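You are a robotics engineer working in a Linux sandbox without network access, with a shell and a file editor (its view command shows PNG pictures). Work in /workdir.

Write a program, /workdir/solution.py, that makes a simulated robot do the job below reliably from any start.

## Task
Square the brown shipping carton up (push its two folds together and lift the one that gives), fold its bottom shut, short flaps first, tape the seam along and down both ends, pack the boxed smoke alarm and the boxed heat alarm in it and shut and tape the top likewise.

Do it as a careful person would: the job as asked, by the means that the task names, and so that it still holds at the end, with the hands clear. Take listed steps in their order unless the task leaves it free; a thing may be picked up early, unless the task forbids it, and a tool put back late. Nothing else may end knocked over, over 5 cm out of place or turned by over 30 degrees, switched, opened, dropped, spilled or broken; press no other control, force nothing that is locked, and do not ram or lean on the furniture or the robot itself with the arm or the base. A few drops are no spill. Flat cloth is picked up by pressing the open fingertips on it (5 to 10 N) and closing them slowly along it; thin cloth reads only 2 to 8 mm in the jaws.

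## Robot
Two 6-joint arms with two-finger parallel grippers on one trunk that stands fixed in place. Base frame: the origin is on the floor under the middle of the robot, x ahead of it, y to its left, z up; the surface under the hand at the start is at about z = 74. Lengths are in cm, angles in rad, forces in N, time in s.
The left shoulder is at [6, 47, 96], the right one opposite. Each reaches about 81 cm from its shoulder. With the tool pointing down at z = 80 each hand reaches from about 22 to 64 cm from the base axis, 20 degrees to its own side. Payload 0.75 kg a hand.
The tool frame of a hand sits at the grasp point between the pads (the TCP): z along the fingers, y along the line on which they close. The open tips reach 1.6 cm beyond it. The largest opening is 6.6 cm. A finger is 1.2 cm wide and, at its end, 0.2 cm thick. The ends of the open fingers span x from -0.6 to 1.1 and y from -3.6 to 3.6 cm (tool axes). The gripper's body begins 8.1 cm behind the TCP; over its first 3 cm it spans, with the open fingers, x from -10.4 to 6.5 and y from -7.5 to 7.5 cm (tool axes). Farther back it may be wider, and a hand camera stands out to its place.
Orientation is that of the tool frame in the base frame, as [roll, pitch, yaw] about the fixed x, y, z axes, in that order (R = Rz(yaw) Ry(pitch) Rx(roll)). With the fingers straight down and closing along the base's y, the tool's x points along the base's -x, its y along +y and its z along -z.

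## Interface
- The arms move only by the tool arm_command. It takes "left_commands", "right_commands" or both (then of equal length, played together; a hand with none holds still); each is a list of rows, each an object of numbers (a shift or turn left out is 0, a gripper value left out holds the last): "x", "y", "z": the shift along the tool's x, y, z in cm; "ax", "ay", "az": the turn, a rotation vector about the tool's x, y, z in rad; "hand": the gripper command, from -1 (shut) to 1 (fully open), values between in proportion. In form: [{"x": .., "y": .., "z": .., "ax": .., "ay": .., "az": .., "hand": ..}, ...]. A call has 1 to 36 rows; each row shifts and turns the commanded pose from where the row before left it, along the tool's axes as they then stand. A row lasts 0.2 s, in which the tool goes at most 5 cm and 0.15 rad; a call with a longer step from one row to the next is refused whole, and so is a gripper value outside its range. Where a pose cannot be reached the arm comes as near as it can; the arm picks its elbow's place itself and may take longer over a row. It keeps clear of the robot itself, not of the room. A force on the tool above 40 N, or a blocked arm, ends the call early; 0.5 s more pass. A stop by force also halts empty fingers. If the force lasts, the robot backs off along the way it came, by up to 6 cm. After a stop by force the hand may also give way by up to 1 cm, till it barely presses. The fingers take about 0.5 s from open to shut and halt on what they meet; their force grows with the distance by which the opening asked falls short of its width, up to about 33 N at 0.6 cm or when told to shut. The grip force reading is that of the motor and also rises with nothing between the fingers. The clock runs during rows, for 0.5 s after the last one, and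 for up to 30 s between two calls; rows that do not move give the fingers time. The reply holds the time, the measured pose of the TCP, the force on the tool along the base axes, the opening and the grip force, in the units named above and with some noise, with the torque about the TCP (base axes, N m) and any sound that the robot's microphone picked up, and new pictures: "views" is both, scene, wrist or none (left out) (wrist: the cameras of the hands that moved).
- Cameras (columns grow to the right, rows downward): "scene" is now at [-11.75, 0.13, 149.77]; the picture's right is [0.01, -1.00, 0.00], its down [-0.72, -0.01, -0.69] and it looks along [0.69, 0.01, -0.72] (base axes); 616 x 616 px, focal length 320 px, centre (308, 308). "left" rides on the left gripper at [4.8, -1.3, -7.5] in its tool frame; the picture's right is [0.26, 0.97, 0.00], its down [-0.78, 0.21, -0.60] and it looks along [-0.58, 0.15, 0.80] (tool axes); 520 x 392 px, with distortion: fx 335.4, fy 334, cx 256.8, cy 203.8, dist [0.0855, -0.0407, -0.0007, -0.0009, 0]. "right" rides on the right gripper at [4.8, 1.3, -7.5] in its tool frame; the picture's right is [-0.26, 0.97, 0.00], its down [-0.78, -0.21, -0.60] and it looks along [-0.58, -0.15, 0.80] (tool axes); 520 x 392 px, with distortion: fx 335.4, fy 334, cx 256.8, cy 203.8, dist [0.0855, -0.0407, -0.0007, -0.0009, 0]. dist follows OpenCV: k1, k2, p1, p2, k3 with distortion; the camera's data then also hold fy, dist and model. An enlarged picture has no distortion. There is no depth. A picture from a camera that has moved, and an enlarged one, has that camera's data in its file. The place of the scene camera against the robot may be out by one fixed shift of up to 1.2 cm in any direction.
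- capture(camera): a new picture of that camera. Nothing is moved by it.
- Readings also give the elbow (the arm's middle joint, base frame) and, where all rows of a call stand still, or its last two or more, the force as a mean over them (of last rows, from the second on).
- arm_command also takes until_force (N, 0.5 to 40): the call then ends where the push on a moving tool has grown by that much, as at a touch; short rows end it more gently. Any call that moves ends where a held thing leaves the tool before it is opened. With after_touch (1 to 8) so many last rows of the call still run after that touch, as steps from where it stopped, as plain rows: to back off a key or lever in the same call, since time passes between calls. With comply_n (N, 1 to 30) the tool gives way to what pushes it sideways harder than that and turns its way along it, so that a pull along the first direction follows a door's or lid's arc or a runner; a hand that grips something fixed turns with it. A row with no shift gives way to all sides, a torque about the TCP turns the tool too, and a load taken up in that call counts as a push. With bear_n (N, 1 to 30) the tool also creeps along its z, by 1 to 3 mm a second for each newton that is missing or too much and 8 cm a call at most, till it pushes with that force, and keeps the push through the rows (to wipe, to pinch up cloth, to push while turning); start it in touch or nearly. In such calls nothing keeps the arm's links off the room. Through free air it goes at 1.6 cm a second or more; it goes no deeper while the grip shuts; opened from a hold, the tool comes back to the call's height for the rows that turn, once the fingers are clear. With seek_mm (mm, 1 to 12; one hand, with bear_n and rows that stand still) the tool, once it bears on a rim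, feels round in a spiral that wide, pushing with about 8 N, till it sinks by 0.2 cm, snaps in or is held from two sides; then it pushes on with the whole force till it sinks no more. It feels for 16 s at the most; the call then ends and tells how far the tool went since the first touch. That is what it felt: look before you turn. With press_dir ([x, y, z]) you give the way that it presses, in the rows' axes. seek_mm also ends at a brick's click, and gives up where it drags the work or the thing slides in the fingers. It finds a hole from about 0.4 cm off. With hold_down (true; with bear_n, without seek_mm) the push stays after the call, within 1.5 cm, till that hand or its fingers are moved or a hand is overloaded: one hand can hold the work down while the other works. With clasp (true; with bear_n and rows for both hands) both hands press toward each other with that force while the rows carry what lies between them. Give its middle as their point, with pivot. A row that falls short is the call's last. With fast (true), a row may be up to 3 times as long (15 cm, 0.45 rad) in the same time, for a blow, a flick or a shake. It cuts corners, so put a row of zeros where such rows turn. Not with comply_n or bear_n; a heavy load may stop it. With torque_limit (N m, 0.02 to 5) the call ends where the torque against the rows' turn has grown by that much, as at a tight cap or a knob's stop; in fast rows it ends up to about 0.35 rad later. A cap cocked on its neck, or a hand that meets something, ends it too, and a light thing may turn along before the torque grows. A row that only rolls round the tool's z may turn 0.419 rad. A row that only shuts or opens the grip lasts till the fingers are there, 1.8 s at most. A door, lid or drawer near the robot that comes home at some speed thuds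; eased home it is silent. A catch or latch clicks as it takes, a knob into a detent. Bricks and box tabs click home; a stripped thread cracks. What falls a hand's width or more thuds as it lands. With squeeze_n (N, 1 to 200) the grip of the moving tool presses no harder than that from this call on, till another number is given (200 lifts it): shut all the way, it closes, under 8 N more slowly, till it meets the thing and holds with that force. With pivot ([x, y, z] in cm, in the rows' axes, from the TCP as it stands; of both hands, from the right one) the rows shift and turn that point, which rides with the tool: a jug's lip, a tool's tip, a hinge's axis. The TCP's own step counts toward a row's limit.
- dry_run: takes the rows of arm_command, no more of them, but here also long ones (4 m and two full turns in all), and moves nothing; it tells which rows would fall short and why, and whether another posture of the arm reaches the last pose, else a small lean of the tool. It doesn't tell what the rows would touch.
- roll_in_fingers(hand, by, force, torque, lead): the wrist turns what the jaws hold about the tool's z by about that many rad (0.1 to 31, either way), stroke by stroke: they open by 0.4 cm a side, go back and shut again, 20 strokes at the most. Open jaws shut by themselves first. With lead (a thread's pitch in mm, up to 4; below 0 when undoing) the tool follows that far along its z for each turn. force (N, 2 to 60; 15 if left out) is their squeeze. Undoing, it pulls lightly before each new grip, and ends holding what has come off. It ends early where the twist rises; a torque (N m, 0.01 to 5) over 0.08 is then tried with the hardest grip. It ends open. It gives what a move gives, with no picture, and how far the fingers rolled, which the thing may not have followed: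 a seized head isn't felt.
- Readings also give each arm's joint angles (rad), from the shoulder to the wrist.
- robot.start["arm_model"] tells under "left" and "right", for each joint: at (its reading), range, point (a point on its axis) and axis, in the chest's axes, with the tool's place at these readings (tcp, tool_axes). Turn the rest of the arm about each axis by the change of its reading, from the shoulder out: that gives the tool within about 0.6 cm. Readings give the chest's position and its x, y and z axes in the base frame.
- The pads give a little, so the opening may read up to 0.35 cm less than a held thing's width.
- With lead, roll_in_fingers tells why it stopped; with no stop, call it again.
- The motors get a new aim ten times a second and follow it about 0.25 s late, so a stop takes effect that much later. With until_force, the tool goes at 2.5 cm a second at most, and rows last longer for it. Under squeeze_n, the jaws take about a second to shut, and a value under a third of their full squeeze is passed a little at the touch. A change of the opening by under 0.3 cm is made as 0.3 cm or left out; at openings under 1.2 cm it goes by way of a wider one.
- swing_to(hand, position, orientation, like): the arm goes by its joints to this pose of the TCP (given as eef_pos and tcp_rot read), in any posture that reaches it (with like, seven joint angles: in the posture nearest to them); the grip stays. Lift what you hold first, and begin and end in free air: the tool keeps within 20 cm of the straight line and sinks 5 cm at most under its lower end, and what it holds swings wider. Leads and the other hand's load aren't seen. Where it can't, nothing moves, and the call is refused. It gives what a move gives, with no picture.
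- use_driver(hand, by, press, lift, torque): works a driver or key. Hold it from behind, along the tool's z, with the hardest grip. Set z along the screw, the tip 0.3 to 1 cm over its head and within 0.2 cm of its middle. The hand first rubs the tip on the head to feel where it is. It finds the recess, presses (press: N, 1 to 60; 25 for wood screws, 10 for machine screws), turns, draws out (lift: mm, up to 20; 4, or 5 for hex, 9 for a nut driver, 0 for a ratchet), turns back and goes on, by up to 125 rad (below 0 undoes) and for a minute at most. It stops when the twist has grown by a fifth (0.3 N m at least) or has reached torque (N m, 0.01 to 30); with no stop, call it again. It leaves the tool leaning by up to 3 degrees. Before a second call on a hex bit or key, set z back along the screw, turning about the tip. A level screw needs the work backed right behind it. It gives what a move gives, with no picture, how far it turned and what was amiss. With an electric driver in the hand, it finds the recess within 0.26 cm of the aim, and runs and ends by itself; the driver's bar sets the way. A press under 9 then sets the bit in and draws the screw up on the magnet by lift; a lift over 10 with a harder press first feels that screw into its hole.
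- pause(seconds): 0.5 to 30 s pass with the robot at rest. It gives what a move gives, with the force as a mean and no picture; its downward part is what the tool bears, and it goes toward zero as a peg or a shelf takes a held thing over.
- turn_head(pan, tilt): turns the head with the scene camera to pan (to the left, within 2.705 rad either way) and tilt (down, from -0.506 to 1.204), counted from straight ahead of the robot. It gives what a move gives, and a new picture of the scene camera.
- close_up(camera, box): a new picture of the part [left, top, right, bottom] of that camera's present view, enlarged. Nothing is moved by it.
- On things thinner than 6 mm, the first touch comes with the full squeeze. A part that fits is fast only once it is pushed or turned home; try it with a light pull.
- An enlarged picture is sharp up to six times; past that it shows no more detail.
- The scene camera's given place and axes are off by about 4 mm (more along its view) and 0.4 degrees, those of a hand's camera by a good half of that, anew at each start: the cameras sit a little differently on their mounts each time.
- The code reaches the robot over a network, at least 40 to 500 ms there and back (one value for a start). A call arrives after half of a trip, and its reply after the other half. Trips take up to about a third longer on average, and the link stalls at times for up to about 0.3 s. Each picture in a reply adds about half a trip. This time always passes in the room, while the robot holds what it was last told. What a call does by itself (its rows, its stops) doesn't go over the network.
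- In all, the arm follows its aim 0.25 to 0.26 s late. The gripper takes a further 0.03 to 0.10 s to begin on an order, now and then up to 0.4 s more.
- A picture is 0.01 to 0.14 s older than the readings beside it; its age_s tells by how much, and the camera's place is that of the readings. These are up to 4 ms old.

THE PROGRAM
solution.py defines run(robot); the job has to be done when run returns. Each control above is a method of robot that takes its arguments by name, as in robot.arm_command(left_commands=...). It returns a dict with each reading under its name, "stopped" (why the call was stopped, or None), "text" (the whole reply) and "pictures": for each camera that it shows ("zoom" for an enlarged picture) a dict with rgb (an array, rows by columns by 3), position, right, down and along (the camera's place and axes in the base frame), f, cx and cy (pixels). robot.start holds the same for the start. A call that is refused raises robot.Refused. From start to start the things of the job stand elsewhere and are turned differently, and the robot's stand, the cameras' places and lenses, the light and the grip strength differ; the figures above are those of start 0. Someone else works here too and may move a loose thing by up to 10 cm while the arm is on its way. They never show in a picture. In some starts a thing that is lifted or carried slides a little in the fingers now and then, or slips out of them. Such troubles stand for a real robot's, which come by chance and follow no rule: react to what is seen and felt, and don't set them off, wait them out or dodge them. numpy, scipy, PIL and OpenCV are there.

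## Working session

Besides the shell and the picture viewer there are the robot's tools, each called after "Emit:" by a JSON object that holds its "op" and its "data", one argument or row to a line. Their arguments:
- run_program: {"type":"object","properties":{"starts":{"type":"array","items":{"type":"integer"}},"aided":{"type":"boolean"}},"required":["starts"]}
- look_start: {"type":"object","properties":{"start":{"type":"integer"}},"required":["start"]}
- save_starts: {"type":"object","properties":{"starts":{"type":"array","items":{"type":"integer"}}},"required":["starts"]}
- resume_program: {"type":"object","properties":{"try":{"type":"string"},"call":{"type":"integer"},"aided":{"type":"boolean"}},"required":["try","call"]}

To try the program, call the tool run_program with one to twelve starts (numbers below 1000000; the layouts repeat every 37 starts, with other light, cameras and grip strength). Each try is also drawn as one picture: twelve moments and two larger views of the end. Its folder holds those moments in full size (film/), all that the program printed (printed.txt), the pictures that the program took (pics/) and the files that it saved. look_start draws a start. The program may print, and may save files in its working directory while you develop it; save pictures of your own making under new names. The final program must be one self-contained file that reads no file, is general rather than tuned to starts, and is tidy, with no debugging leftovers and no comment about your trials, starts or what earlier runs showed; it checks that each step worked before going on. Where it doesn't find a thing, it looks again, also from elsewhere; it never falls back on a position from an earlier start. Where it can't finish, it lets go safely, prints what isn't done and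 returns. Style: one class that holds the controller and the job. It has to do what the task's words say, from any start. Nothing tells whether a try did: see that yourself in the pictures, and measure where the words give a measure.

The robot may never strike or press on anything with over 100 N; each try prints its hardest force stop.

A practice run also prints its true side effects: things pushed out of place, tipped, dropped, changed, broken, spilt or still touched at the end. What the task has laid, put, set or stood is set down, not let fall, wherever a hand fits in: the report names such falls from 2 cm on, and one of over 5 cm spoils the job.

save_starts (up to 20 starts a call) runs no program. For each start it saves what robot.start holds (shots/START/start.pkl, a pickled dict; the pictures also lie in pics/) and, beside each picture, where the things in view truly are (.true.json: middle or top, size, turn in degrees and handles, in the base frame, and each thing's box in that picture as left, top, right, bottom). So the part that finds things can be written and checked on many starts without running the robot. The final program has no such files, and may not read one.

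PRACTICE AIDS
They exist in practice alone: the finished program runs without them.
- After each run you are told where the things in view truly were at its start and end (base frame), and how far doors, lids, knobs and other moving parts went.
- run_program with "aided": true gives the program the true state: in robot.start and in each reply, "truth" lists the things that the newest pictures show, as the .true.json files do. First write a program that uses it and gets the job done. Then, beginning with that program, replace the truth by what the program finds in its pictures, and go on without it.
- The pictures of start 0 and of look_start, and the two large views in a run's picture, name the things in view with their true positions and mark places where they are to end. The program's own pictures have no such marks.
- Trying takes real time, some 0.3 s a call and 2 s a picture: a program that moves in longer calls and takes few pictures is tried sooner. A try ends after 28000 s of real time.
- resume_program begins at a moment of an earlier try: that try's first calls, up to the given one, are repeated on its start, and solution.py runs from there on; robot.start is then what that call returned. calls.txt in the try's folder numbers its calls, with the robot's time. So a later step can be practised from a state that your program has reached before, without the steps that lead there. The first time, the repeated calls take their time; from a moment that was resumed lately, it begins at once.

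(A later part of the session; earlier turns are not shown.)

```bash
cd /workdir; sed -n 276,303p src/e_job.py; cat src/d_see.py; cat src/z_dev.py
```

```text
    def at_corners(place, gap=0.0, push=0.0):
        """Each hand's open fingertips either side of one of two opposite corners."""
        twist, aims = 24, {}
        for hand, side in SIDE.items():
            middle = side * vec(FLANK + gap - OPEN / 2 * cos(twist), END + gap - OPEN / 2 * sin(twist), 0)
            aims[hand] = Aim.touching(place.at(*middle) - 2.2 * UP, place.rot @ rz(-twist) @ leaning(hand, 26),
                                      UPPER_CORNER, OPEN, -push * place.rot @ unit(middle * vec(0.5, 1, 0)))
        return aims

    def slide(self, goal, end):
        """Slides and turns the carton on the table."""
        for _ in range(6):
            start = self.find_carton(end)
            if start.distance(goal) < 1.5 and abs(start.yaw - goal.yaw) < 4:
                return
            self.travel(**self.at_corners(start.raised(4), 2))
            self.move(2.0, **self.at_corners(start, 1.5))
            if self.still_there(carton_shape(HINGES[end], False), start):
                shares = np.linspace(0, 1, 2 + int(abs(goal.yaw - start.yaw) / 5))
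                self.move(1.0, **self.at_corners(start))
                self.note("slide clasped", *[start.local(self.tool_point(hand, UPPER_CORNER)) for hand in SIDE])
                self.move_both([self.at_corners(start.toward(goal, share), 0, 3) for share in shares], 1.2)
                self.note("slide moved", *[goal.local(self.tool_point(hand, UPPER_CORNER)) for hand in SIDE])
                self.move_both([self.at_corners(goal), self.at_corners(goal, 1.5)], 1.0)
                self.carton = goal
            self.move(**self.at_corners(self.carton.raised(4), 2))
            self.go_home(*SIDE)
        raise Trouble("the carton could not be turned on the table")

    # ------------------------------------------------------------------------ looking

    def look(self, centre=None, size=0):
        """The scene, or so many centimetres all round a point of it."""
        if centre is None or self.overview is None:
            picture = self.robot.capture(camera="scene")["pictures"]["scene"]
            self.overview = View(picture, self.correction, self.table_tint)
        if centre is None:
            return self.overview
        limit = vec(*self.overview.tint.shape[1::-1])
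        half = min(size * self.overview.scale(centre), limit.min() / 2)
        middle = np.clip(self.overview.pixels(centre), half, limit - half)
        box = np.r_[middle - half, middle + half].astype(int).tolist()
        return View(self.robot.close_up(camera="scene", box=box)["pictures"]["zoom"], self.correction, self.table_tint)

    def look_at(self, shape, place):
        points = np.vstack(sum(shape(UP).values(), []))
        low, high = points.min(axis=0), points.max(axis=0)
        return self.look(place.at(*(low + high) / 2), np.linalg.norm(high - low) / 2 + 7)

    def face(self, pan=0.0, tilt=1.1):
        self.reply = self.robot.turn_head(pan=pan, tilt=tilt)
        self.overview = View(self.reply["pictures"]["scene"], self.correction, self.table_tint)

    def edge_on(self, hand, point, lean, forward_lean):
        """Shut fingertips at that point, turned so that the scene camera sees their sharp outline."""
        along = leaning(hand, lean, 0, forward_lean)[:, 2]
        closing = unit(np.cross(along, point - self.overview.position))
        return Aim.touching(point, np.column_stack([np.cross(closing, along), closing, along]), TIP, 0)

    def sight_fingertips(self):
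        """Shows the fingertips to the scene camera in many postures; gives the clear sightings."""
        sightings = []
        for x, spread, z, *leans in POSTURES:
            middle = vec(x, -8, z)
            self.travel(**{hand: self.edge_on(hand, middle + vec(0, side * spread, 0), *leans)
                           for hand, side in SIDE.items()})
            view = self.look(middle, spread + 8)
            for hand in SIDE:
                pixel, match = view.fingertips(self.reading(hand))
                self.note("tip", hand, self.tool_point(hand, TIP), (pixel - view.pixels(self.tool_point(hand, TIP))) / view.scale(middle), match)
                if match > 0.75:
                    sightings.append((hand, self.reading(hand), view, pixel))
        self.go_home(*SIDE)
        return sightings

    def calibrate(self):
        """Learns the table's colour, how the camera sits and how far the joints stand from what they read."""
        self.face()
        tint = self.overview.sample(self.overview.tint, cuboid(range(28, 54), range(-70, 10), [TABLE]))
        tint = tint[tint[:, 2] > 0.6 * np.percentile(tint[:, 2], 60)]
        self.table_tint = np.median(tint[tint[:, 1] < np.percentile(tint[:, 1], 20) + 0.03], axis=0)

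        def misses(values):
            self.correction = values[:6] * CAMERA_PLAY
            self.offset = dict(zip(SIDE, values[6:].reshape(2, 6) * JOINT_PLAY))
            for hand, reading, view, pixel in sightings:
                view.correct(self.correction)
                pose = offset_pose(hand, reading, self.offset[hand])
                tip = pose.pos + pose.rot @ SEEN_TIP
                yield (view.pixels(tip) - pixel) / view.scale(tip)

        def errors(values):
            spreads = np.ravel(list(misses(values))) / 0.12
            return np.r_[spreads / (1 + spreads ** 2 / 4) ** 0.25, values]

        sightings = []
        for _ in range(3):
            self.offset = {hand: np.zeros(6) for hand in SIDE}
            sightings += self.sight_fingertips()
            for limit in (1.0, 0.5, 0.5):
                values = least_squares(errors, np.zeros(18)).x
                sightings = [seen for seen, miss in zip(sightings, list(misses(values))) if np.hypot(*miss) < limit]
            self.note("calibrated", len(sightings), self.correction * np.repeat([1, 57.3], 3), *[57.3 * o for o in self.offset.values()], np.std(list(misses(values))))
            if all(sum(seen[0] == hand for seen in sightings) >= 7 for hand in SIDE):
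                self.overview = None
                return
        raise Trouble("the fingertips were not seen clearly")

    def find(self, name, shape, spots, yaws, guess=None, form=()):
        """Looks for a thing where it is expected, then all over, then with the head turned."""
        for gaze in ((), (), (0.35, 0.95), (-0.45, 0.95)):
            if gaze:
                self.face(*gaze)
            if guess is None:
                guess = self.look().search(shape, spots, yaws)
            place, share = None, 0
            if guess is not None:
                place, *_, share = self.look_at(shape, guess).fit(shape, guess, *form)
            if gaze:
                self.face()
            self.note("seen", name, place, share)
            if share > 0.3 and place.distance(guess) < 5:
                return place
            guess = None
        raise Trouble(f"the {name} was not found")

    def still_there(self, shape, place):
        """Whether a thing is where it was found, as far as a hand next to it lets that be seen."""
        view = self.look_at(shape, place)
        best = view.fit(shape, place)[0]
        (area, share), (best_area, _) = view.cover(shape, place), view.cover(shape, best)
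        self.note("still", place, best, area, best_area, share)
        return share > 0.05 and (best_area < 1.1 * area + 2 and best_area < area + 25 or best.distance(place) < 0.5)

    def confirm(self, name, shape, place):
        if not self.still_there(shape, place):
            raise Trouble(f"the {name} has been moved")

    def find_box(self, name):
        spots = np.vstack([cuboid(range(-14, 18, 2), range(-24, 24, 2), [DECK]),
                           cuboid(range(20, 72, 2), range(-44, 42, 2), [TABLE])])
        return self.find(name, box_shape(BOXES[name]), spots, range(0, 180, 30))

    def find_gun(self):
        spots = cuboid(range(20, 64, 2), range(-80, -28, 2), [TABLE])
        return self.find("tape gun", gun_shape, spots, range(-180, 180, 20))

    def find_flat(self):
        spots = cuboid(range(24, 60, 4), range(-44, 16, 4), [TABLE])
        return self.find("flat carton", flat_shape, spots, range(-45, 46, 15))

    def find_tube(self, fold):
        """The left fold of the lying carton, and the angle of its short walls."""
        view = self.look(fold.at(0, -16, 6), 32)
        fits = [view.fit(tube_shape, fold, angle) for angle in (10, 40, 80)]
        fold, angle, share = max(fits, key=lambda fit: view.cover(tube_shape, *fit[:2])[0])
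        self.note("seen", "tube", fold, share, angle)
        return fold, np.clip(angle, 0, 135)

    def find_carton(self, end, is_open=False):
        spots = cuboid(range(22, 60, 3), range(-36, 20, 3), [HINGES[end]])
        guess = self.carton._replace(origin=np.r_[self.carton.origin[:2], HINGES[end]])
        self.carton = self.find("carton", carton_shape(HINGES[end], is_open), spots, guess.yaw + np.arange(-45, 46, 15),
                                guess, np.zeros(1 + is_open))
        return self.carton

# ============================================================================ DEV
import sys, base64, json, pickle, time, traceback
np.set_printoptions(precision=2, suppress=True, linewidth=170)
STATE, FIRST, LAST, NOTES, LOUD = None, 0, 99, True, False
#CONFIG


def fmt(x):
    if isinstance(x, Place): return '(%.1f %.1f %.1f|%.0f)' % (*x.origin, x.yaw)
    if isinstance(x, (float, np.floating)): return '%.2f' % x
    return str(x)


def log(*a, loud=False):
    s = ' '.join(map(fmt, a)); open('log.txt', 'a').write(s + '\n')
    if loud or LOUD: print(s)


class Counting:
    def __init__(self, robot, n):
        self._r, self.n, self.start, self.Refused, self.heard, self.T, self.pic = robot, n, robot.start, robot.Refused, [], {}, None

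    def __getattr__(self, name):
        def call(**kw):
            self.n += 1
            r = getattr(self._r, name)(**kw)
            if r.get('pictures'):
                self.pic = next(iter(r['pictures'].values())); self.truth = r.get('truth') or []
                self.T = {t['name'].replace('brown shipping carton ', ''): t for t in self.truth}
            for l in r['text'].split('\n'):
                if l.startswith('heard'):
                    self.heard.append(l[7:])
                    if set(l[7:].replace(',', ' ').split()) - {'rip', 'snap'}: log('  HEARD', self.n, l[:100], loud=True)
                elif name not in ('dry_run', 'capture', 'close_up', 'turn_head') and not l.startswith(('hardest', 'stops so', 'time', 'left_', 'right_', 'chest', 'head', 'left joints', 'right joints', 'truth')) and l.strip():
                    log('  TEXT', self.n, l[:200], loud=True)
            return r
        return call


def true_place(T, name, guess):
    if name in BOXES:
        t = T['boxed ' + name]; return Place(vec(*t['centre'][:2], t['foot_top_z'][0]), guess.yaw + wrap(t['yaw'] - guess.yaw, 180))
    if name == 'tape gun':
        t = T['red tape gun']; return Place(vec(*t['centre'][:2], TABLE), t['yaw'])
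    if name == 'carton': return true_carton(T, guess)
    t = T['inside']; p = Place(vec(*t['top'][:2], TABLE), t['yaw'] + 90)
    return Place(p.at(5.7, 12 if name == 'tube' else -8.5, 0), p.yaw)


class Dev(CartonPacker):
    def save(self, tag, **more):
        cam, name = self.robot.pic, 'g%03d_%s' % (self.robot.n, tag.replace(' ', '_'))
        cv2.imwrite(name + '.png', cam['rgb'][:, :, ::-1])
        json.dump({k: (v.tolist() if hasattr(v, 'tolist') else v) for k, v in cam.items() if k != 'rgb'} | {'truth': self.robot.truth, 'corr': self.correction.tolist(), 'tint': self.table_tint.tolist(), 'read': {k: v for k, v in self.reply.items() if k.startswith(('left', 'right'))}} | more, open(name + '.json', 'w'))

    def state(self):
        T = self.robot.T; g = lambda n, k='now': T.get(n, {}).get(k)
        try: c = fmt(true_carton(T, self.carton))
        except Exception: c = ''
        r = lambda x: '-' if x is None else '%.0f' % x
        return f"| {c} wall {r(g('left wall'))} B {' '.join(r(g(n + ' bottom flap')) for n in ('left', 'right', 'front', 'back'))} T {' '.join(r(g(n + ' top flap')) for n in ('left', 'right', 'front', 'back'))}" + self.gun_state()

    def gun_state(self):
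        t = self.robot.T.get('red tape gun')
        if not t or t['centre'][2] < 82 or 'handles' not in t: return ''
        try: K = true_carton(self.robot.T, self.carton)
        except Exception: return ''
        c, h = K.local(np.array(t['centre']))[0], K.local(np.array(t['handles'][0]))[0]
        return ' gun x %.1f tilt %s' % (c + (c - h) * 1.5, t.get('tilt'))

    def note(self, tag, *a, loud=False):
        s = ''
        if tag == 'seen':
            if a[1] is not None:
                self.save(a[0], place=[*a[1].origin, a[1].yaw])
                try:
                    t = true_place(self.robot.T, a[0], a[1]); e = (a[1].origin - t.origin)[:2]; s = 'ERR %.2f %.2f %.1f' % (*e, wrap(a[1].yaw - t.yaw))
                    loud = np.abs(e).max() > 1 and a[2] > 0.45
                    if a[0] in ('carton', 'tube'): s += ' ' + self.state()
                except Exception: pass
        elif tag == 'tip': self.save(tag)
        elif tag == 'still': self.save(tag, place=[*a[0].origin, a[0].yaw])
        elif tag not in ('roll', 'calibrated') and not tag.startswith('q ') and (NOTES is True or any(tag.startswith(n) for n in NOTES) or tag in ('end', 'failed', 'retry')):
            self.look(self.carton.origin if self.carton else vec(38, -10, 80), 30); self.save(tag); s = self.state()
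        log(self.robot.n, tag, *a, ' '.join(self.robot.heard), s, loud=loud); self.robot.heard.clear()

    def checkpoint(self, tag):
        st = {k: v for k, v in self.__dict__.items() if k not in ('robot', 'reply', 'overview', 'put_back', 'gun_rest')}
        plain = lambda v: ({'_t': type(v).__name__, 'v': tuple(v)} if isinstance(v, (Aim, Place)) else {k: plain(x) for k, x in v.items()} if isinstance(v, dict) else v)
        open('cp_%03d_%s.b64' % (self.robot.n, tag.replace(' ', '_')), 'wb').write(base64.b64encode(pickle.dumps((self.robot.n, plain(st)))))
        log('==', self.robot.n, 't=%.0f' % self.reply['time'], tag)


def true_carton(T, guess):
    yaws = [np.degrees(np.arctan2(t['axis'][1], t['axis'][0])) for n, t in T.items() if 'flap' in n and n[0] in 'fb']
    yaws = yaws or [np.degrees(np.arctan2(t['axis'][1], t['axis'][0])) + 90 for n, t in T.items() if 'flap' in n]
    yaw = guess.yaw + np.mean([wrap(y + 90 - guess.yaw, 180) for y in yaws])
    walls = {n: np.array(T[n]['centre']) for n in ('left wall', 'right wall', 'back wall', 'brown shipping carton') if n in T}
    for a, b in (('left wall', 'right wall'), ('back wall', 'brown shipping carton')):
        if a in walls and b in walls: return Place((walls[a] + walls[b]) / 2, yaw)
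    cs = []
    for n, w in walls.items():
        d = rz(yaw) @ (vec(0, 12.17, 0) if n[0] in 'lr' else vec(8.67, 0, 0))
        cs.append(min((w + d, w - d), key=lambda c: np.linalg.norm((c - guess.origin)[:2])))
    return Place(np.mean(cs, axis=0), yaw)


def run(robot):
    n, st = pickle.loads(base64.b64decode(STATE)) if STATE else (0, {})
    job = Dev(Counting(robot, n))
    rich = lambda v: ({'Aim': Aim, 'Place': Place}[v['_t']](*v['v']) if '_t' in v else {k: rich(x) for k, x in v.items()}) if isinstance(v, dict) else v
    job.__dict__.update(rich(st))
    if 'gun_rest' in st: job.gun_home = job.gun_rest
    try:
        if 'custom' in globals(): return custom(job)
        for i, (name, step) in enumerate(job.steps()):
            if FIRST <= i <= LAST:
                job.checkpoint('%d %s' % (i, name)); step()
        job.checkpoint('%d end' % (LAST + 1)); job.note('end', loud=True)
    except Exception:
        log('FAILED', repr(sys.exc_info()[1])[:200], [f'{f.name}:{f.lineno}' for f in traceback.extract_tb(sys.exc_info()[2])][1:], loud=True); job.note('failed', loud=True)
```

```bash
cd /workdir; cat src/b_vision.py; cat build.py; ls runs/092_start0; cat runs/092_start0/log.txt | cut -c1-260
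```

```text
# ---------------------------------------------------------------------------- seeing
# A shape is a function of the camera's place in the thing's own frame. It gives, for each
# colour, the convex solids of that colour as sets of points.

def cuboid(xs, ys, zs):
    return np.array(list(product(xs, ys, zs)), float)


SHUT_FINGERS = np.vstack([cuboid((-0.35, 0.35), (-0.1, 0.1), [1.6]), cuboid((-1.5, 1.5), (-1.35, 1.35), [-1.5])])

SEEN_TIP = vec(0, 0, 1.25)  # where a picture shows them to end
CAMERA_PLAY = vec(0.8, 0.8, 0.8, 0.006, 0.006, 0.006)  # how far the camera may be off (cm, rad) ...
JOINT_PLAY = np.radians([0.5, 0.3, 0.4, 2, 2, 2])  # ... and the joints
# Where the fingertips are shown: x, distance to either side, z, lean and forward lean.
POSTURES = ((28, 30, 102, 0, 10), (26, 14, 94, 0, 25), (34, 12, 96, 0, 15), (36, 6, 92, 45, -5),
            (38, 8, 94, 50, -15), (26, 6, 98, 60, 20), (26, 26, 102, 60, 25), (38, 28, 92, 40, 35),
            (36, 30, 94, 35, -20), (26, 30, 102, 25, -10))


def box_shape(colour):
    x, y, z = BOX / vec(2, 2, 1)

    def shape(eye):
        sides = [cuboid([end], (-y, y), (0, z)) for end in (-x, x) if eye[0] / end > 1]
        return {colour: [cuboid((-x, x), (-y, y), (z - 2.2, z))] + sides}
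    return shape


def cylinder(x, y, radius, zs):
    return np.array([(x + radius * cos(a), y + radius * sin(a), z) for z in zs for a in range(0, 360, 15)])


def gun_shape(eye):
    handle = np.array([(x, -1.69 + 1.2 * cos(a), 2.9 + 1.8 * sin(a)) for x in (-15.35, -2.2) for a in range(0, 360, 30)])
    roll, roller = cylinder(3.8, 0.92, 5.35, (0.55, 5.35)), cylinder(*GUN_ROLLER[:2], 1.1, (0.55, 5.35))
    edge_on = abs(unit(eye)[2]) < 0.3
    return {"red": [handle], "roll": [np.vstack([roll, roller]) if edge_on else roll]}


def tube_shape(eye, angle=2.0):
    """The carton lying on a long wall, from its left fold, its short walls at that angle."""
    angle = np.clip(angle, 0, 135)
    wall, out = WIDTH * vec(cos(angle), sin(angle)), BOARD * vec(-sin(angle), cos(angle))
    left, right, lift = vec(0, BOARD), vec(LENGTH, BOARD), vec(0, BOARD)
    section = [left - lift, right - lift, right - out, right + wall - out,
               right + wall + lift, left + wall + lift, left + wall + out, left + out]
    return {"card": [np.array([(x, -across, z) for across, z in section for x in (-TUBE / 2, TUBE / 2)])]}


def flat_shape(eye):
    return {"card": [tube_shape(eye)["card"][0] + vec(0, FLAT / 2, 0)]}


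def carton_shape(hinges, is_open):
    """The standing carton; its walls may be a little out of square, and its open long flaps bent."""
    def shape(eye, shear=0.0, bend=0.0):
        points = cuboid((-FLANK, FLANK), (-END, END), (TABLE - hinges, 1.2 * BOARD))
        if is_open:
            rim = FLANK - FLAP * sin(bend - 4)
            points = np.vstack([points, cuboid((-rim, rim), (BOARD - END, END - BOARD), [BOARD + FLAP * cos(bend - 4)])])
        return {"card": [points @ np.array([[1, sin(shear), 0], [0, 1, 0], [0, 0, 1]])]}
    return shape


def tints(rgb):
    """Brightness, redness and yellowness of each pixel; shadows change only the first."""
    red, green, blue = cv2.split(np.log(cv2.GaussianBlur(rgb.astype(np.float32), (0, 0), 0.9) + 4))
    return np.dstack([np.maximum(red, blue), red - green, green - blue])


class View:
    """A picture of the scene camera, whose place and axes are put right by `correction`."""

    def __init__(self, picture, correction, table_tint=np.zeros(3)):
        self.picture, self.tint = picture, tints(picture["rgb"]) - table_tint.astype(np.float32)
        self.correct(correction)
        light, red, yellow = cv2.split(self.tint)
        grey = np.clip(-5 * (red + yellow + 0.1), 0, 1) * (red > -0.35)
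        doubt = 1 - grey * np.clip(0.1 - light, 0.6, 0.9)  # grey may be the robot, in front of the thing
        deck = self.mask([cuboid((0, DECK_EDGE), (-70, 70), [DECK])], 0, light.shape[::-1])

        def evidence(excess):
            excess = np.clip(excess, -1, 1)
            return np.where(excess < 0, excess * doubt, excess)

        is_red, is_tape = (red - 0.6 * yellow - 0.3) / 0.15, np.minimum(yellow - 0.22, red - 0.15) / 0.06
        self.evidence = {"card": np.maximum(evidence((red + 0.6 * yellow - 0.06) / 0.03), deck - 1.0), "red": evidence(is_red),
                         "blue": evidence((-red - 0.38) / 0.1), "tape": evidence(is_tape),
                         "roll": evidence(np.maximum(is_red, is_tape)), "dark": np.clip(np.minimum(-5 * (light + 0.95), 8 * (red + 0.4)), -1, 1)}

    def correct(self, correction):
        self.position = self.picture["position"] + correction[:3]
        self.axes = turn(correction[3:]) @ np.array([self.picture[axis] for axis in ("right", "down", "along")])

    def pixels(self, points):
        seen = (points - self.position) @ self.axes.T
        return self.picture["f"] * seen[..., :2] / seen[..., 2:] + vec(self.picture["cx"], self.picture["cy"])

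    def scale(self, point):
        """Pixels to the centimetre at that point."""
        return self.picture["f"] / ((point - self.position) @ self.axes[2])

    def sample(self, layer, points):
        columns, rows = np.clip(self.pixels(points), 0, vec(*layer.shape[1::-1]) - 1).astype(int).T
        return layer[rows, columns]

    def mask(self, solids, corner, size):
        mask = np.zeros(size[::-1], np.uint8)
        for solid in solids:
            outline = cv2.convexHull(np.round(16 * (self.pixels(solid) - corner - 0.5)).astype(np.int32))
            cv2.fillConvexPoly(mask, outline, 1, shift=4)
        return mask

    def cover(self, shape, place, *form):
        """The evidence within a shape's outline, in square centimetres and as a share of it."""
        total, area, rot = 0.0, 1.0, place.rot
        for colour, solids in shape(place.local(self.position), *form).items():
            layer, solids = self.evidence[colour], [place.origin + solid @ rot.T for solid in solids]
            pixels = self.pixels(np.vstack(solids))
            low = np.clip(pixels.min(axis=0).astype(int) - 1, 0, np.array(layer.shape[::-1]) - 1)
            high = np.clip(pixels.max(axis=0).astype(int) + 2, low + 1, layer.shape[::-1])
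            mask = self.mask(solids, low, high - low)
            total += float((layer[low[1]:high[1], low[0]:high[0]] * mask).sum())
            area += cv2.countNonZero(mask)
        return total / self.scale(place.origin) ** 2, total / area

    def climb(self, shape, posed, count):
        """The values near zero at which `posed` puts the shape over the most evidence."""
        values = np.zeros(count)
        for size in (2, -0.6, 0.3):
            simplex = values + size * np.eye(count + 1, count, -1)
            values = minimize(lambda values: -self.cover(shape, *posed(values))[0], values, method="Nelder-Mead",
                              options={"initial_simplex": simplex, "xatol": 0.03, "fatol": 0.3}).x
        return values

    def fit(self, shape, guess, *form):
        """The best place near the guess and the best form, and their share of evidence."""
        def posed(values):
            return (Place(guess.at(*values[:2], 0), guess.yaw + 4 * values[2]), *(form + 4 * values[3:]))

        best = posed(self.climb(shape, posed, 3 + len(form)))
        return (*best, self.cover(shape, *best)[1])

    def fit_grasp(self, shape, pose, grasp):
        """How a thing sits between pads that close along its y, and the share of evidence."""
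        def slid(values):
            return Aim(grasp.pos + vec(values[0], 0, values[1]), ry(3 * values[2]) @ grasp.rot)

        best = slid(self.climb(shape, lambda values: [Frame.held(pose, slid(values))], 3))
        return best, self.cover(shape, Frame.held(pose, best))[1]

    def search(self, shape, spots, yaws):
        """The likeliest place of a shape whose first solid is over one of the spots."""
        colour, solids = next(iter(shape(UP).items()))
        middle = solids[0].mean(axis=0)
        layer = cv2.dilate(self.evidence[colour], np.ones((5, 5)))
        spots = spots[self.sample(layer, spots + middle[2] * UP) > 0.5]
        places = [Place(spot - rz(yaw) @ (middle * vec(1, 1, 0)), yaw) for spot in spots for yaw in yaws]
        places = sorted(places, key=lambda place: -self.cover(shape, place)[0])[:5]
        places = [self.fit(shape, place)[0] for place in places]
        return max(places, key=lambda place: self.cover(shape, place)[0], default=None)

    def fingertips(self, pose):
        """The pixel at which the tips of a hand's shut fingers are seen, and how clearly."""
        tip = pose.pos + pose.rot @ TIP
        radius, reach = (int(size * self.scale(tip)) for size in (1.6, 3.5))
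        corner = self.pixels(tip).astype(int) - radius
        disc = cv2.circle(np.zeros((2 * radius + 1,) * 2, np.float32), (radius, radius), radius, 1, -1)
        fingers = self.mask([pose.pos + SHUT_FINGERS @ pose.rot.T], corner, disc.shape)
        template = disc * (fingers - fingers[disc > 0].mean()).astype(np.float32)
        window = cv2.getRectSubPix(self.evidence["dark"], (2 * (radius + reach) + 1,) * 2,
                                   tuple(map(float, corner + radius)))
        _, match, _, found = cv2.minMaxLoc(cv2.matchTemplate(window, template, cv2.TM_CCORR))
        return self.pixels(tip) + found - reach, match / np.abs(template).sum()
import sys,glob,re
# build.py final | build.py [first last] [cp=run:call] [truth=0] [notes=a,b] [x=file]
parts=''.join(open(f).read() for f in sorted(glob.glob('src/[a-f]_*.py')))
a=sys.argv[1:]
if a==['final']:
    parts=re.sub(r'\n *self\.(note|checkpoint)\(.*','',parts)
    open('solution.py','w').write(parts.rstrip()+'\n'); sys.exit()
o=dict(x.split('=') for x in a if '=' in x); n=[int(x) for x in a if '=' not in x]
cfg=''
if n: cfg+='FIRST,LAST=%d,%d\n'%tuple(n)
if 'cp' in o:
    r,c=o['cp'].split(':'); f=glob.glob('runs/%s*/cp_%03d_*'%(r,int(c)))[0]; print(f); cfg+='STATE=%r\n'%open(f).read()
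if 'loud' in o: cfg+='LOUD=True\n'
if 'notes' in o: cfg+='NOTES=%r\n'%[x for x in o['notes'].split(',') if x]
open('solution.py','w').write(parts+open('src/z_dev.py').read().replace('#CONFIG',cfg)+(open(o['x']).read() if 'x' in o else ''))
calls.txt
cp_000_0_getting_ready.b64
cp_025_1_setting_the_boxes_aside.b64
cp_064_2_squaring_the_carton_up.b64
film
film.png
g006_tip.json
g006_tip.png
g008_tip.json
g008_tip.png
g010_tip.json
g010_tip.png
g012_tip.json
g012_tip.png
g014_tip.json
g014_tip.png
g016_tip.json
g016_tip.png
g018_tip.json
g018_tip.png
g020_tip.json
g020_tip.png
g022_tip.json
g022_tip.png
g024_tip.json
g024_tip.png
g027_smoke_alarm.json
g027_smoke_alarm.png
g029_heat_alarm.json
g029_heat_alarm.png
g032_still.json
g032_still.png
g044_smoke_alarm.json
g044_smoke_alarm.png
g046_heat_alarm.json
g046_heat_alarm.png
g051_still.json
g051_still.png
g062_smoke_alarm.json
g062_smoke_alarm.png
g064_heat_alarm.json
g064_heat_alarm.png
g066_tape_gun.json
g066_tape_gun.png
g068_flat_carton.json
g068_flat_carton.png
g071_still.json
g071_still.png
g081_flat_carton.json
g081_flat_carton.png
g083_flat_carton.json
g083_flat_carton.png
g087_still.json
g087_still.png
g104_tube.json
g104_tube.png
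g123_tube.json
g123_tube.png
g124_failed.json
g124_failed.png
log.txt
pics
printed.txt
solution.py
== 0 t=0 0 getting ready
6 tip left [ 28.05  21.92 102.08] [-0.25  0.25] 0.95  
6 tip right [ 28.18 -38.08 102.02] [ 0.62 -0.12] 0.97  
8 tip left [25.85  6.04 93.91] [-0.14 -0.21] 0.96  
8 tip right [ 25.99 -22.02  93.98] [0.36 0.21] 0.95  
10 tip left [34.11  4.14 95.95] [-0.26 -0.13] 0.98  
10 tip right [ 33.98 -20.09  95.96] [0.46 0.07] 0.97  
12 tip left [36.05 -2.08 92.1 ] [-0.09  0.  ] 0.98  
12 tip right [ 36.13 -14.06  92.17] [0.82 0.05] 0.98  
14 tip left [38.15  0.13 94.08] [-0.05 -0.05] 0.98  
14 tip right [ 38.17 -16.09  94.1 ] [0.88 0.05] 0.97  
16 tip left [26.14 -1.97 98.21] [ 0.05 -0.41] 0.96  
16 tip right [ 26.11 -14.01  98.37] [0.77 0.18] 0.97  
18 tip left [ 25.99  17.94 102.06] [-0.11 -0.33] 0.92  
18 tip right [ 25.97 -34.01 102.09] [1.1  0.11] 0.94  
20 tip left [37.9  20.06 91.94] [-0.23 -0.47] 0.92  
20 tip right [ 37.9  -35.97  91.83] [ 0.82 -0.12] 0.97  
22 tip left [36.   22.04 94.19] [-0.    0.25] 0.93  
22 tip right [ 36.12 -38.13  94.05] [ 1.11 -0.12] 0.97  
24 tip left [ 26.22  21.96 102.11] [-0.12  0.62] 0.96  
24 tip right [ 26.03 -38.09 102.09] [ 1.11 -0.12] 0.98  
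25 calibrated 20 [ 0.67  0.38 -0.03  0.14  0.19  0.06] [ 1.1   0.    0.04 -1.49  1.84 -0.  ] [ 0.37  0.06 -0.1   0.34 -0.65 -0.  ] 0.05  
== 25 t=38 1 setting the boxes aside
27 seen smoke alarm (31.1 16.4 74.0|143) 0.66  ERR -0.30 0.03 0.2
29 seen heat alarm (48.7 19.6 74.0|122) 0.67  ERR -0.39 0.26 -0.7
32 still (31.1 16.4 74.0|143) (31.2 16.5 74.0|144) 40.81 41.20 0.47  
44 seen smoke alarm (-1.9 0.0 83.3|91) 0.76  ERR 0.01 -0.09 0.7
46 seen heat alarm (48.7 19.6 74.0|122) 0.67  ERR -0.37 0.27 -1.2
51 still (48.7 19.6 74.0|122) (48.7 19.6 74.0|121) 37.56 37.73 0.48  
62 seen smoke alarm (-1.9 0.0 83.3|91) 0.80  ERR 0.01 -0.09 0.6
64 seen heat alarm (9.1 0.1 83.3|92) 0.80  ERR -0.07 -0.00 0.2
== 64 t=91 2 squaring the carton up
66 seen tape gun (42.6 -53.3 74.0|6) 0.92  ERR 0.20 0.50 1.0
68 seen flat carton (39.3 -18.7 74.0|0) 0.93  ERR 0.32 0.33 0.0
71 still (39.3 -18.7 74.0|0) (39.3 -18.6 74.0|-0) 760.22 760.51 0.72  
81 seen flat carton (38.6 -12.5 74.0|1) 0.93  ERR 0.36 0.34 0.0
83 seen flat carton (38.6 -12.5 74.0|1) 0.93  ERR 0.37 0.33 0.1
87 still (38.6 -12.5 74.0|1) (38.6 -12.5 74.0|1) 985.34 985.46 0.93  
94 q approach -0.17  
95 q approach 0.17  
96 q approach -0.08  
97 q approach -0.08  
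99 q pushed [0.38 0.61 0.61] 0.09 [0.34 0.62 0.58] [ -0.03 -39.63   1.04]  
100 lifted [0.4  0.67 0.59] [ -0.13 -39.28   3.23]  
101 swung [  0.54 -32.81  14.5 ]  
104 seen tube (38.4 9.2 74.0|1) 0.93 9.53  ERR 0.37 0.30 0.8 |  wall 12 B 0 0 0 0 T 0 - 0 0
113 upright [-0.    0.14 -0.39]  
  TEXT 114 stopped in row 3 (right hand): the held thing left the tool; the commanded pose is now the measured one
  HEARD 117 heard: thud, thud
117 alone thud, thud 
118 bent  
123 seen tube (46.7 2.1 74.0|-87) 0.90 72.21  ERR 8.69 -19.72 -84.1 |  wall 24 B 0 - - - T - - - -
FAILED Trouble('the carton did not stay square') ['square_up:1004']
124 failed  |  wall 24 B 0 - - - T - - - -
```

```bash
cd /workdir; for s in 3 8 12 15 20; do echo "--- $s"; sed -n '/squaring/,$p' runs/092_start$s/log.txt | grep -v "q approach" | cut -c1-200; done; echo; sed -n '/squaring/,/standing/p' runs/091_start5/log.txt | cut -c1-200
```

```text
--- 3
== 66 t=104 2 squaring the carton up
68 seen tape gun (42.9 -53.6 74.0|6) 0.94  ERR 0.53 0.16 0.6
70 seen flat carton (41.8 -19.7 74.0|10) 0.94  ERR 0.78 0.41 0.3
73 still (41.8 -19.7 74.0|10) (41.8 -19.6 74.0|10) 768.67 769.10 0.73  
83 seen flat carton (38.6 -12.4 74.0|-1) 0.94  ERR 0.56 0.23 -0.5
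85 seen flat carton (38.6 -12.4 74.0|-1) 0.94  ERR 0.56 0.21 -0.6
91 still (38.6 -12.4 74.0|-1) (38.5 -12.4 74.0|-1) 1001.48 1001.72 0.94  
97 q pushed [-0.09  0.77  0.89] 0.26 [-0.09  0.76  0.9 ] [ -0.18 -39.4    1.13]  
98 lifted [0.12 0.91 0.89] [ -0.28 -39.01   3.51]  
99 swung [  0.39 -32.74  14.87]  
102 seen tube (39.4 9.3 74.0|-1) 0.92 10.20  ERR 1.01 0.21 0.1 |  wall 13 B 0 -0 0 0 T 0 - 0 0
107 upright [0.   0.14 0.03]  
  TEXT 109 stopped in row 5 (right hand): the held thing left the tool; the commanded pose is now the measured one
  HEARD 111 heard: thud
111 alone thud 
112 bent  
117 seen tube (58.7 11.0 74.0|-85) 0.92 32.86  ERR 20.60 -22.01 -85.4 |  wall 21 B 0 - 1 - T 1 - - -
FAILED Trouble('the carton did not stay square') ['square_up:1004']
118 failed  |  wall 21 B 0 - 1 - T 1 - - -
--- 8
== 68 t=100 2 squaring the carton up
70 seen tape gun (41.8 -53.5 74.0|5) 0.92  ERR -0.59 0.31 -0.2
72 seen flat carton (43.4 -19.2 74.0|3) 0.94  ERR -0.13 0.11 -0.0
75 still (43.4 -19.2 74.0|3) (43.4 -19.2 74.0|3) 762.46 762.73 0.74  
86 seen flat carton (38.5 -12.2 74.0|-0) 0.94  ERR -0.10 0.10 -0.3
88 seen flat carton (38.5 -12.2 74.0|-0) 0.94  ERR -0.10 0.10 -0.3
93 still (38.5 -12.2 74.0|-0) (38.5 -12.2 74.0|-0) 997.21 997.21 0.94  
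103 q pushed [-0.13  0.94  0.71] 0.06 [0.1  1.12 0.73] [ -0.04 -39.05   0.96]  
104 lifted [0.1  1.14 0.73] [ -0.17 -38.82   3.24]  
105 swung [  0.63 -33.    14.58]  
108 seen tube (39.3 9.7 74.0|-1) 0.94 10.15  ERR 0.67 -0.02 -0.8 |  wall 12 B 0 0 0 0 T 0 - 0 0
117 upright [ 0.    0.14 -0.18]  
120 alone  
121 bent  
126 seen tube (38.8 8.9 74.0|2) 0.90 86.83  ERR 0.62 -0.00 -0.2 |  wall 87 B 0 0 - 0 T - -0 - -
== 126 t=197 3 standing the carton bottom up
134 aloft  
== 138 t=230 4 folding the bottom shut
139 seen carton (37.8 -4.9 94.8|0) 0.94  ERR 0.50 0.19 -0.8 | (37.4 -5.1 88.9|1) wall 88 B 0 0 0 0 T - -0 - -
145 short  
149 released  
151 wedge [5.34 4.76 1.18]  
158 pinched [0.25]  
163 let go  
164 long [-3.85  3.9   2.87]  
166 long shut [-2.7   4.65  0.44]  
171 pinched [0.42]  
176 let go  
177 long [ 2.88 -4.54  2.13]  
178 long shut [ 4.21 -5.34  0.89]  
180 folded  
== 180 t=319 5 taping the bottom
181 seen carton (62.7 -40.3 94.8|44) 0.77  ERR 24.66 0.56 -51.7 | (38.0 -40.9 97.6|-84) wall 90 B 80 - 14 4 T 1 -0 3 1
183 seen carton (49.3 -46.6 94.8|-23) 0.93  ERR 11.25 -5.70 60.6 | (38.0 -40.9 97.5|-84) wall 90 B 80 80 14 4 T 1 -0 3 1
  TEXT 184 stopped in row 22 (right hand): the force on the tool passed its limit at 40 N (the readings are from after the stop); the commanded pose is now the measured one
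185 retry tape stopped in row 22 (right hand): the force on the tool passed its limit at 40 N (the readings are from after the stop); the commanded pose is now the measured one  | (35.2 -42.8 87.5|27)
195 seen carton (39.0 -41.6 94.8|-11) 0.93  ERR 4.50 -0.74 79.4 | (34.5 -40.9 86.3|-90) wall 90 B 79 79 13 4 T 1 -0 3 1
197 seen carton (38.6 -42.5 94.8|-63) 0.96  ERR 4.06 -1.59 26.5 | (34.5 -40.9 86.3|-90) wall 90 B 79 79 13 4 T 1 -0 3 1
199 retry tape the left hand cannot reach [30. -5. 89.]  | (34.6 -41.0 86.3|-90) wall 90 B 79 79 13 4 T 1 -0 3 1
209 seen carton (38.6 -42.7 94.8|-63) 0.96  ERR 4.04 -1.60 27.4 | (34.6 -41.1 86.3|-90) wall 90 B 79 79 13 4 T 1 -0 3 1
211 retry tape the left hand cannot reach [30. -5. 89.]  | (35.0 -41.2 86.3|-90) wall 90 B 79 79 13 4 T 1 -0 3 1
221 seen carton (39.0 -42.8 94.8|-62) 0.96  ERR 3.99 -1.56 28.2 | (35.0 -41.2 86.3|-90) wall 90 B 79 79 13 4 T 1 -0 3 1
FAILED Trouble('the left hand cannot reach [31. -5. 89.]') ['<lambda>:1338', 'persist:632', 'tape:1302', 'slide:1061', 'move:531', 'play:483', 'command_for:468']
223 failed  | (35.0 -41.3 86.3|-90) wall 90 B 76 79 12 4 T 1 -0 3 1
--- 12
== 72 t=118 2 squaring the carton up
74 seen tape gun (47.5 -43.3 74.0|6) 0.93  ERR 0.09 0.47 0.5
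76 seen flat carton (40.8 -9.0 74.0|19) 0.96  ERR 0.04 0.44 0.8
79 still (40.8 -9.0 74.0|19) (41.0 -8.9 74.0|18) 790.31 791.14 0.75  
88 seen flat carton (38.4 -5.8 74.0|1) 0.96  ERR -0.04 0.35 0.5
90 seen flat carton (38.3 -5.7 74.0|0) 0.96  ERR -0.06 0.36 0.4
95 still (38.3 -5.7 74.0|0) (38.4 -5.8 74.0|1) 1018.41 1018.76 0.96  
102 q pushed [-0.13  0.77  0.74] 0.14 [-0.14  0.76  0.76] [ -0.08 -39.33   1.08]  
103 lifted [-0.13  0.75  0.76] [ -0.22 -39.15   3.36]  
104 swung [  0.85 -32.84  14.72]  
107 seen tube (38.9 16.0 74.0|1) 0.96 11.29  ERR 0.43 0.41 0.3 |  wall 13 B 0 -0 0 0 T 0 - 0 0
115 upright [-0.    0.14 -0.33]  
  HEARD 118 heard: thud
118 alone thud 
119 bent  
124 seen tube (48.8 14.6 74.0|-89) 0.91 73.78  ERR 9.70 -24.23 -89.4 |  wall 24 B 0 - -0 0 T 1 - 0 -
FAILED Trouble('the carton did not stay square') ['square_up:1004']
125 failed  |  wall 24 B 0 - -0 0 T 1 - 0 -
--- 15
== 66 t=127 2 squaring the carton up
68 seen tape gun (42.6 -53.7 74.0|6) 0.93  ERR 0.15 0.10 0.6
70 seen flat carton (41.7 -21.8 74.0|-6) 0.95  ERR 0.26 0.12 -0.7
73 still (41.7 -21.8 74.0|-6) (41.4 -21.8 74.0|-5) 817.26 818.14 0.78  
81 seen flat carton (38.9 -12.2 74.0|-11) 0.94  ERR 0.09 0.20 1.2
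84 still (38.9 -12.2 74.0|-11) (38.9 -12.2 74.0|-11) 736.21 736.25 0.70  
95 seen flat carton (37.9 -12.1 74.0|3) 0.95  ERR -0.03 0.29 1.6
97 seen flat carton (37.9 -12.1 74.0|3) 0.95  ERR -0.04 0.30 1.6
101 still (37.9 -12.1 74.0|3) (37.9 -12.1 74.0|3) 1003.91 1004.44 0.95  
108 q pushed [0.09 0.97 0.81] 0.18 [0.33 1.2  0.82] [ -0.02 -39.12   1.05]  
109 lifted [0.34 1.25 0.83] [  0.07 -38.89   3.41]  
110 swung [  0.67 -32.94  14.76]  
113 seen tube (37.4 9.9 74.0|2) 0.93 11.46  ERR 0.01 0.16 1.1 |  wall 13 B 0 -0 0 0 T 0 - 0 0
120 upright [-0.    0.14 -0.03]  
  HEARD 123 heard: thud
123 alone thud 
124 bent  
129 seen tube (48.6 11.1 74.0|-85) 0.92 69.46  ERR 10.84 -21.92 -85.2 |  wall 25 B 0 - 1 - T 0 - - -
FAILED Trouble('the carton did not stay square') ['square_up:1004']
130 failed  |  wall 25 B 0 - 1 - T 0 - - -
--- 20
== 70 t=116 2 squaring the carton up
72 seen tape gun (42.3 -63.8 74.0|5) 0.91  ERR -0.12 0.00 -0.1
74 seen flat carton (45.5 -29.8 74.0|-9) 0.91  ERR 0.84 -0.31 -1.1
77 still (45.5 -29.8 74.0|-9) (45.5 -29.8 74.0|-9) 758.47 758.71 0.73  
85 seen flat carton (38.5 -13.8 74.0|-17) 0.88  ERR 0.75 -0.38 -1.4
88 still (38.5 -13.8 74.0|-17) (38.4 -14.0 74.0|-18) 660.10 661.09 0.62  
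100 seen flat carton (37.5 -11.7 74.0|2) 0.91  ERR 0.46 -0.24 0.2
102 seen flat carton (37.6 -11.7 74.0|2) 0.91  ERR 0.46 -0.25 0.2
107 still (37.6 -11.7 74.0|2) (37.6 -11.8 74.0|3) 971.99 972.11 0.90  
115 q pushed [-0.17  0.82  0.58] 0.05 [-0.19  0.89  0.6 ] [  0.07 -39.2    1.05]  
116 lifted [-0.15  0.9   0.59] [ -0.04 -39.     3.3 ]  
117 swung [  0.57 -32.82  14.69]  
120 seen tube (37.3 10.0 74.0|3) 0.90 9.05  ERR 1.74 -0.30 -0.4 |  wall 13 B 0 0 0 0 T 0 - 0 0
129 upright [-0.01  0.14 -0.38]  
  HEARD 132 heard: thud
132 alone thud 
133 bent  
138 seen tube (48.5 10.6 74.0|-86) 0.90 69.12  ERR 12.72 -23.05 -87.3 |  wall 24 B 0 - 1 - T -0 - - -
FAILED Trouble('the carton did not stay square') ['square_up:1004']
139 failed  |  wall 24 B 0 - 1 - T -0 - - -
```

```bash
cd /workdir; ls runs/092_start0/film; sed -n '104,124p' runs/092_start0/calls.txt | cut -c1-200; cat grid.py
```

```text
00_0s.png
01_13s.png
02_38s.png
03_46s.png
04_65s.png
05_77s.png
06_91s.png
07_99s.png
08_114s.png
09_129s.png
10_167s.png
11_189s.png
104 149.4 s close_up
105 152.6 s arm_command
106 155.0 s arm_command
107 158.4 s arm_command
108 160.2 s arm_command
109 163.2 s arm_command
110 164.1 s arm_command
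111 165.1 s arm_command
112 166.1 s arm_command
113 167.1 s arm_command
114 168.6 s arm_command
115 169.4 s arm_command
116 172.4 s arm_command
117 175.2 s arm_command
118 177.8 s arm_command
119 181.4 s pause
120 184.0 s arm_command
121 185.6 s arm_command
122 188.0 s arm_command
123 188.1 s close_up
124 188.4 s close_up
import sys,cv2,numpy as np,glob,os
# grid.py run cols size names...
run=sorted(glob.glob('runs/*'))[-1] if sys.argv[1]=='-' else glob.glob('runs/'+sys.argv[1]+'*')[0]
cols=int(sys.argv[2]); S=int(sys.argv[3]); ims=[]
for n in sys.argv[4:]:
    for f in sorted(glob.glob(f'{run}/{n}.png')):
        im=cv2.imread(f); k=S/max(im.shape[:2]); im=cv2.resize(im,None,fx=k,fy=k,interpolation=cv2.INTER_AREA)
        im=(255*(im/255.)**0.75).astype(np.uint8)
        cv2.putText(im,os.path.basename(f)[:-4],(5,18),0,0.6,(0,255,255),2); ims.append(im)
H=max(i.shape[0] for i in ims)
ims=[cv2.copyMakeBorder(i,0,H-i.shape[0],0,S-i.shape[1],0) for i in ims]
while len(ims)%cols: ims.append(ims[0]*0)
cv2.imwrite('m.png',np.vstack([np.hstack(ims[i:i+cols]) for i in range(0,len(ims),cols)]))
print(run,len(ims))
```

```bash
cd /workdir; python3 grid.py 092_start0 3 520 'film/09*' 'film/10*' 'film/11*' 'g104*' 'g123*' 'g124*'
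```

```text
runs/092_start0 6
```

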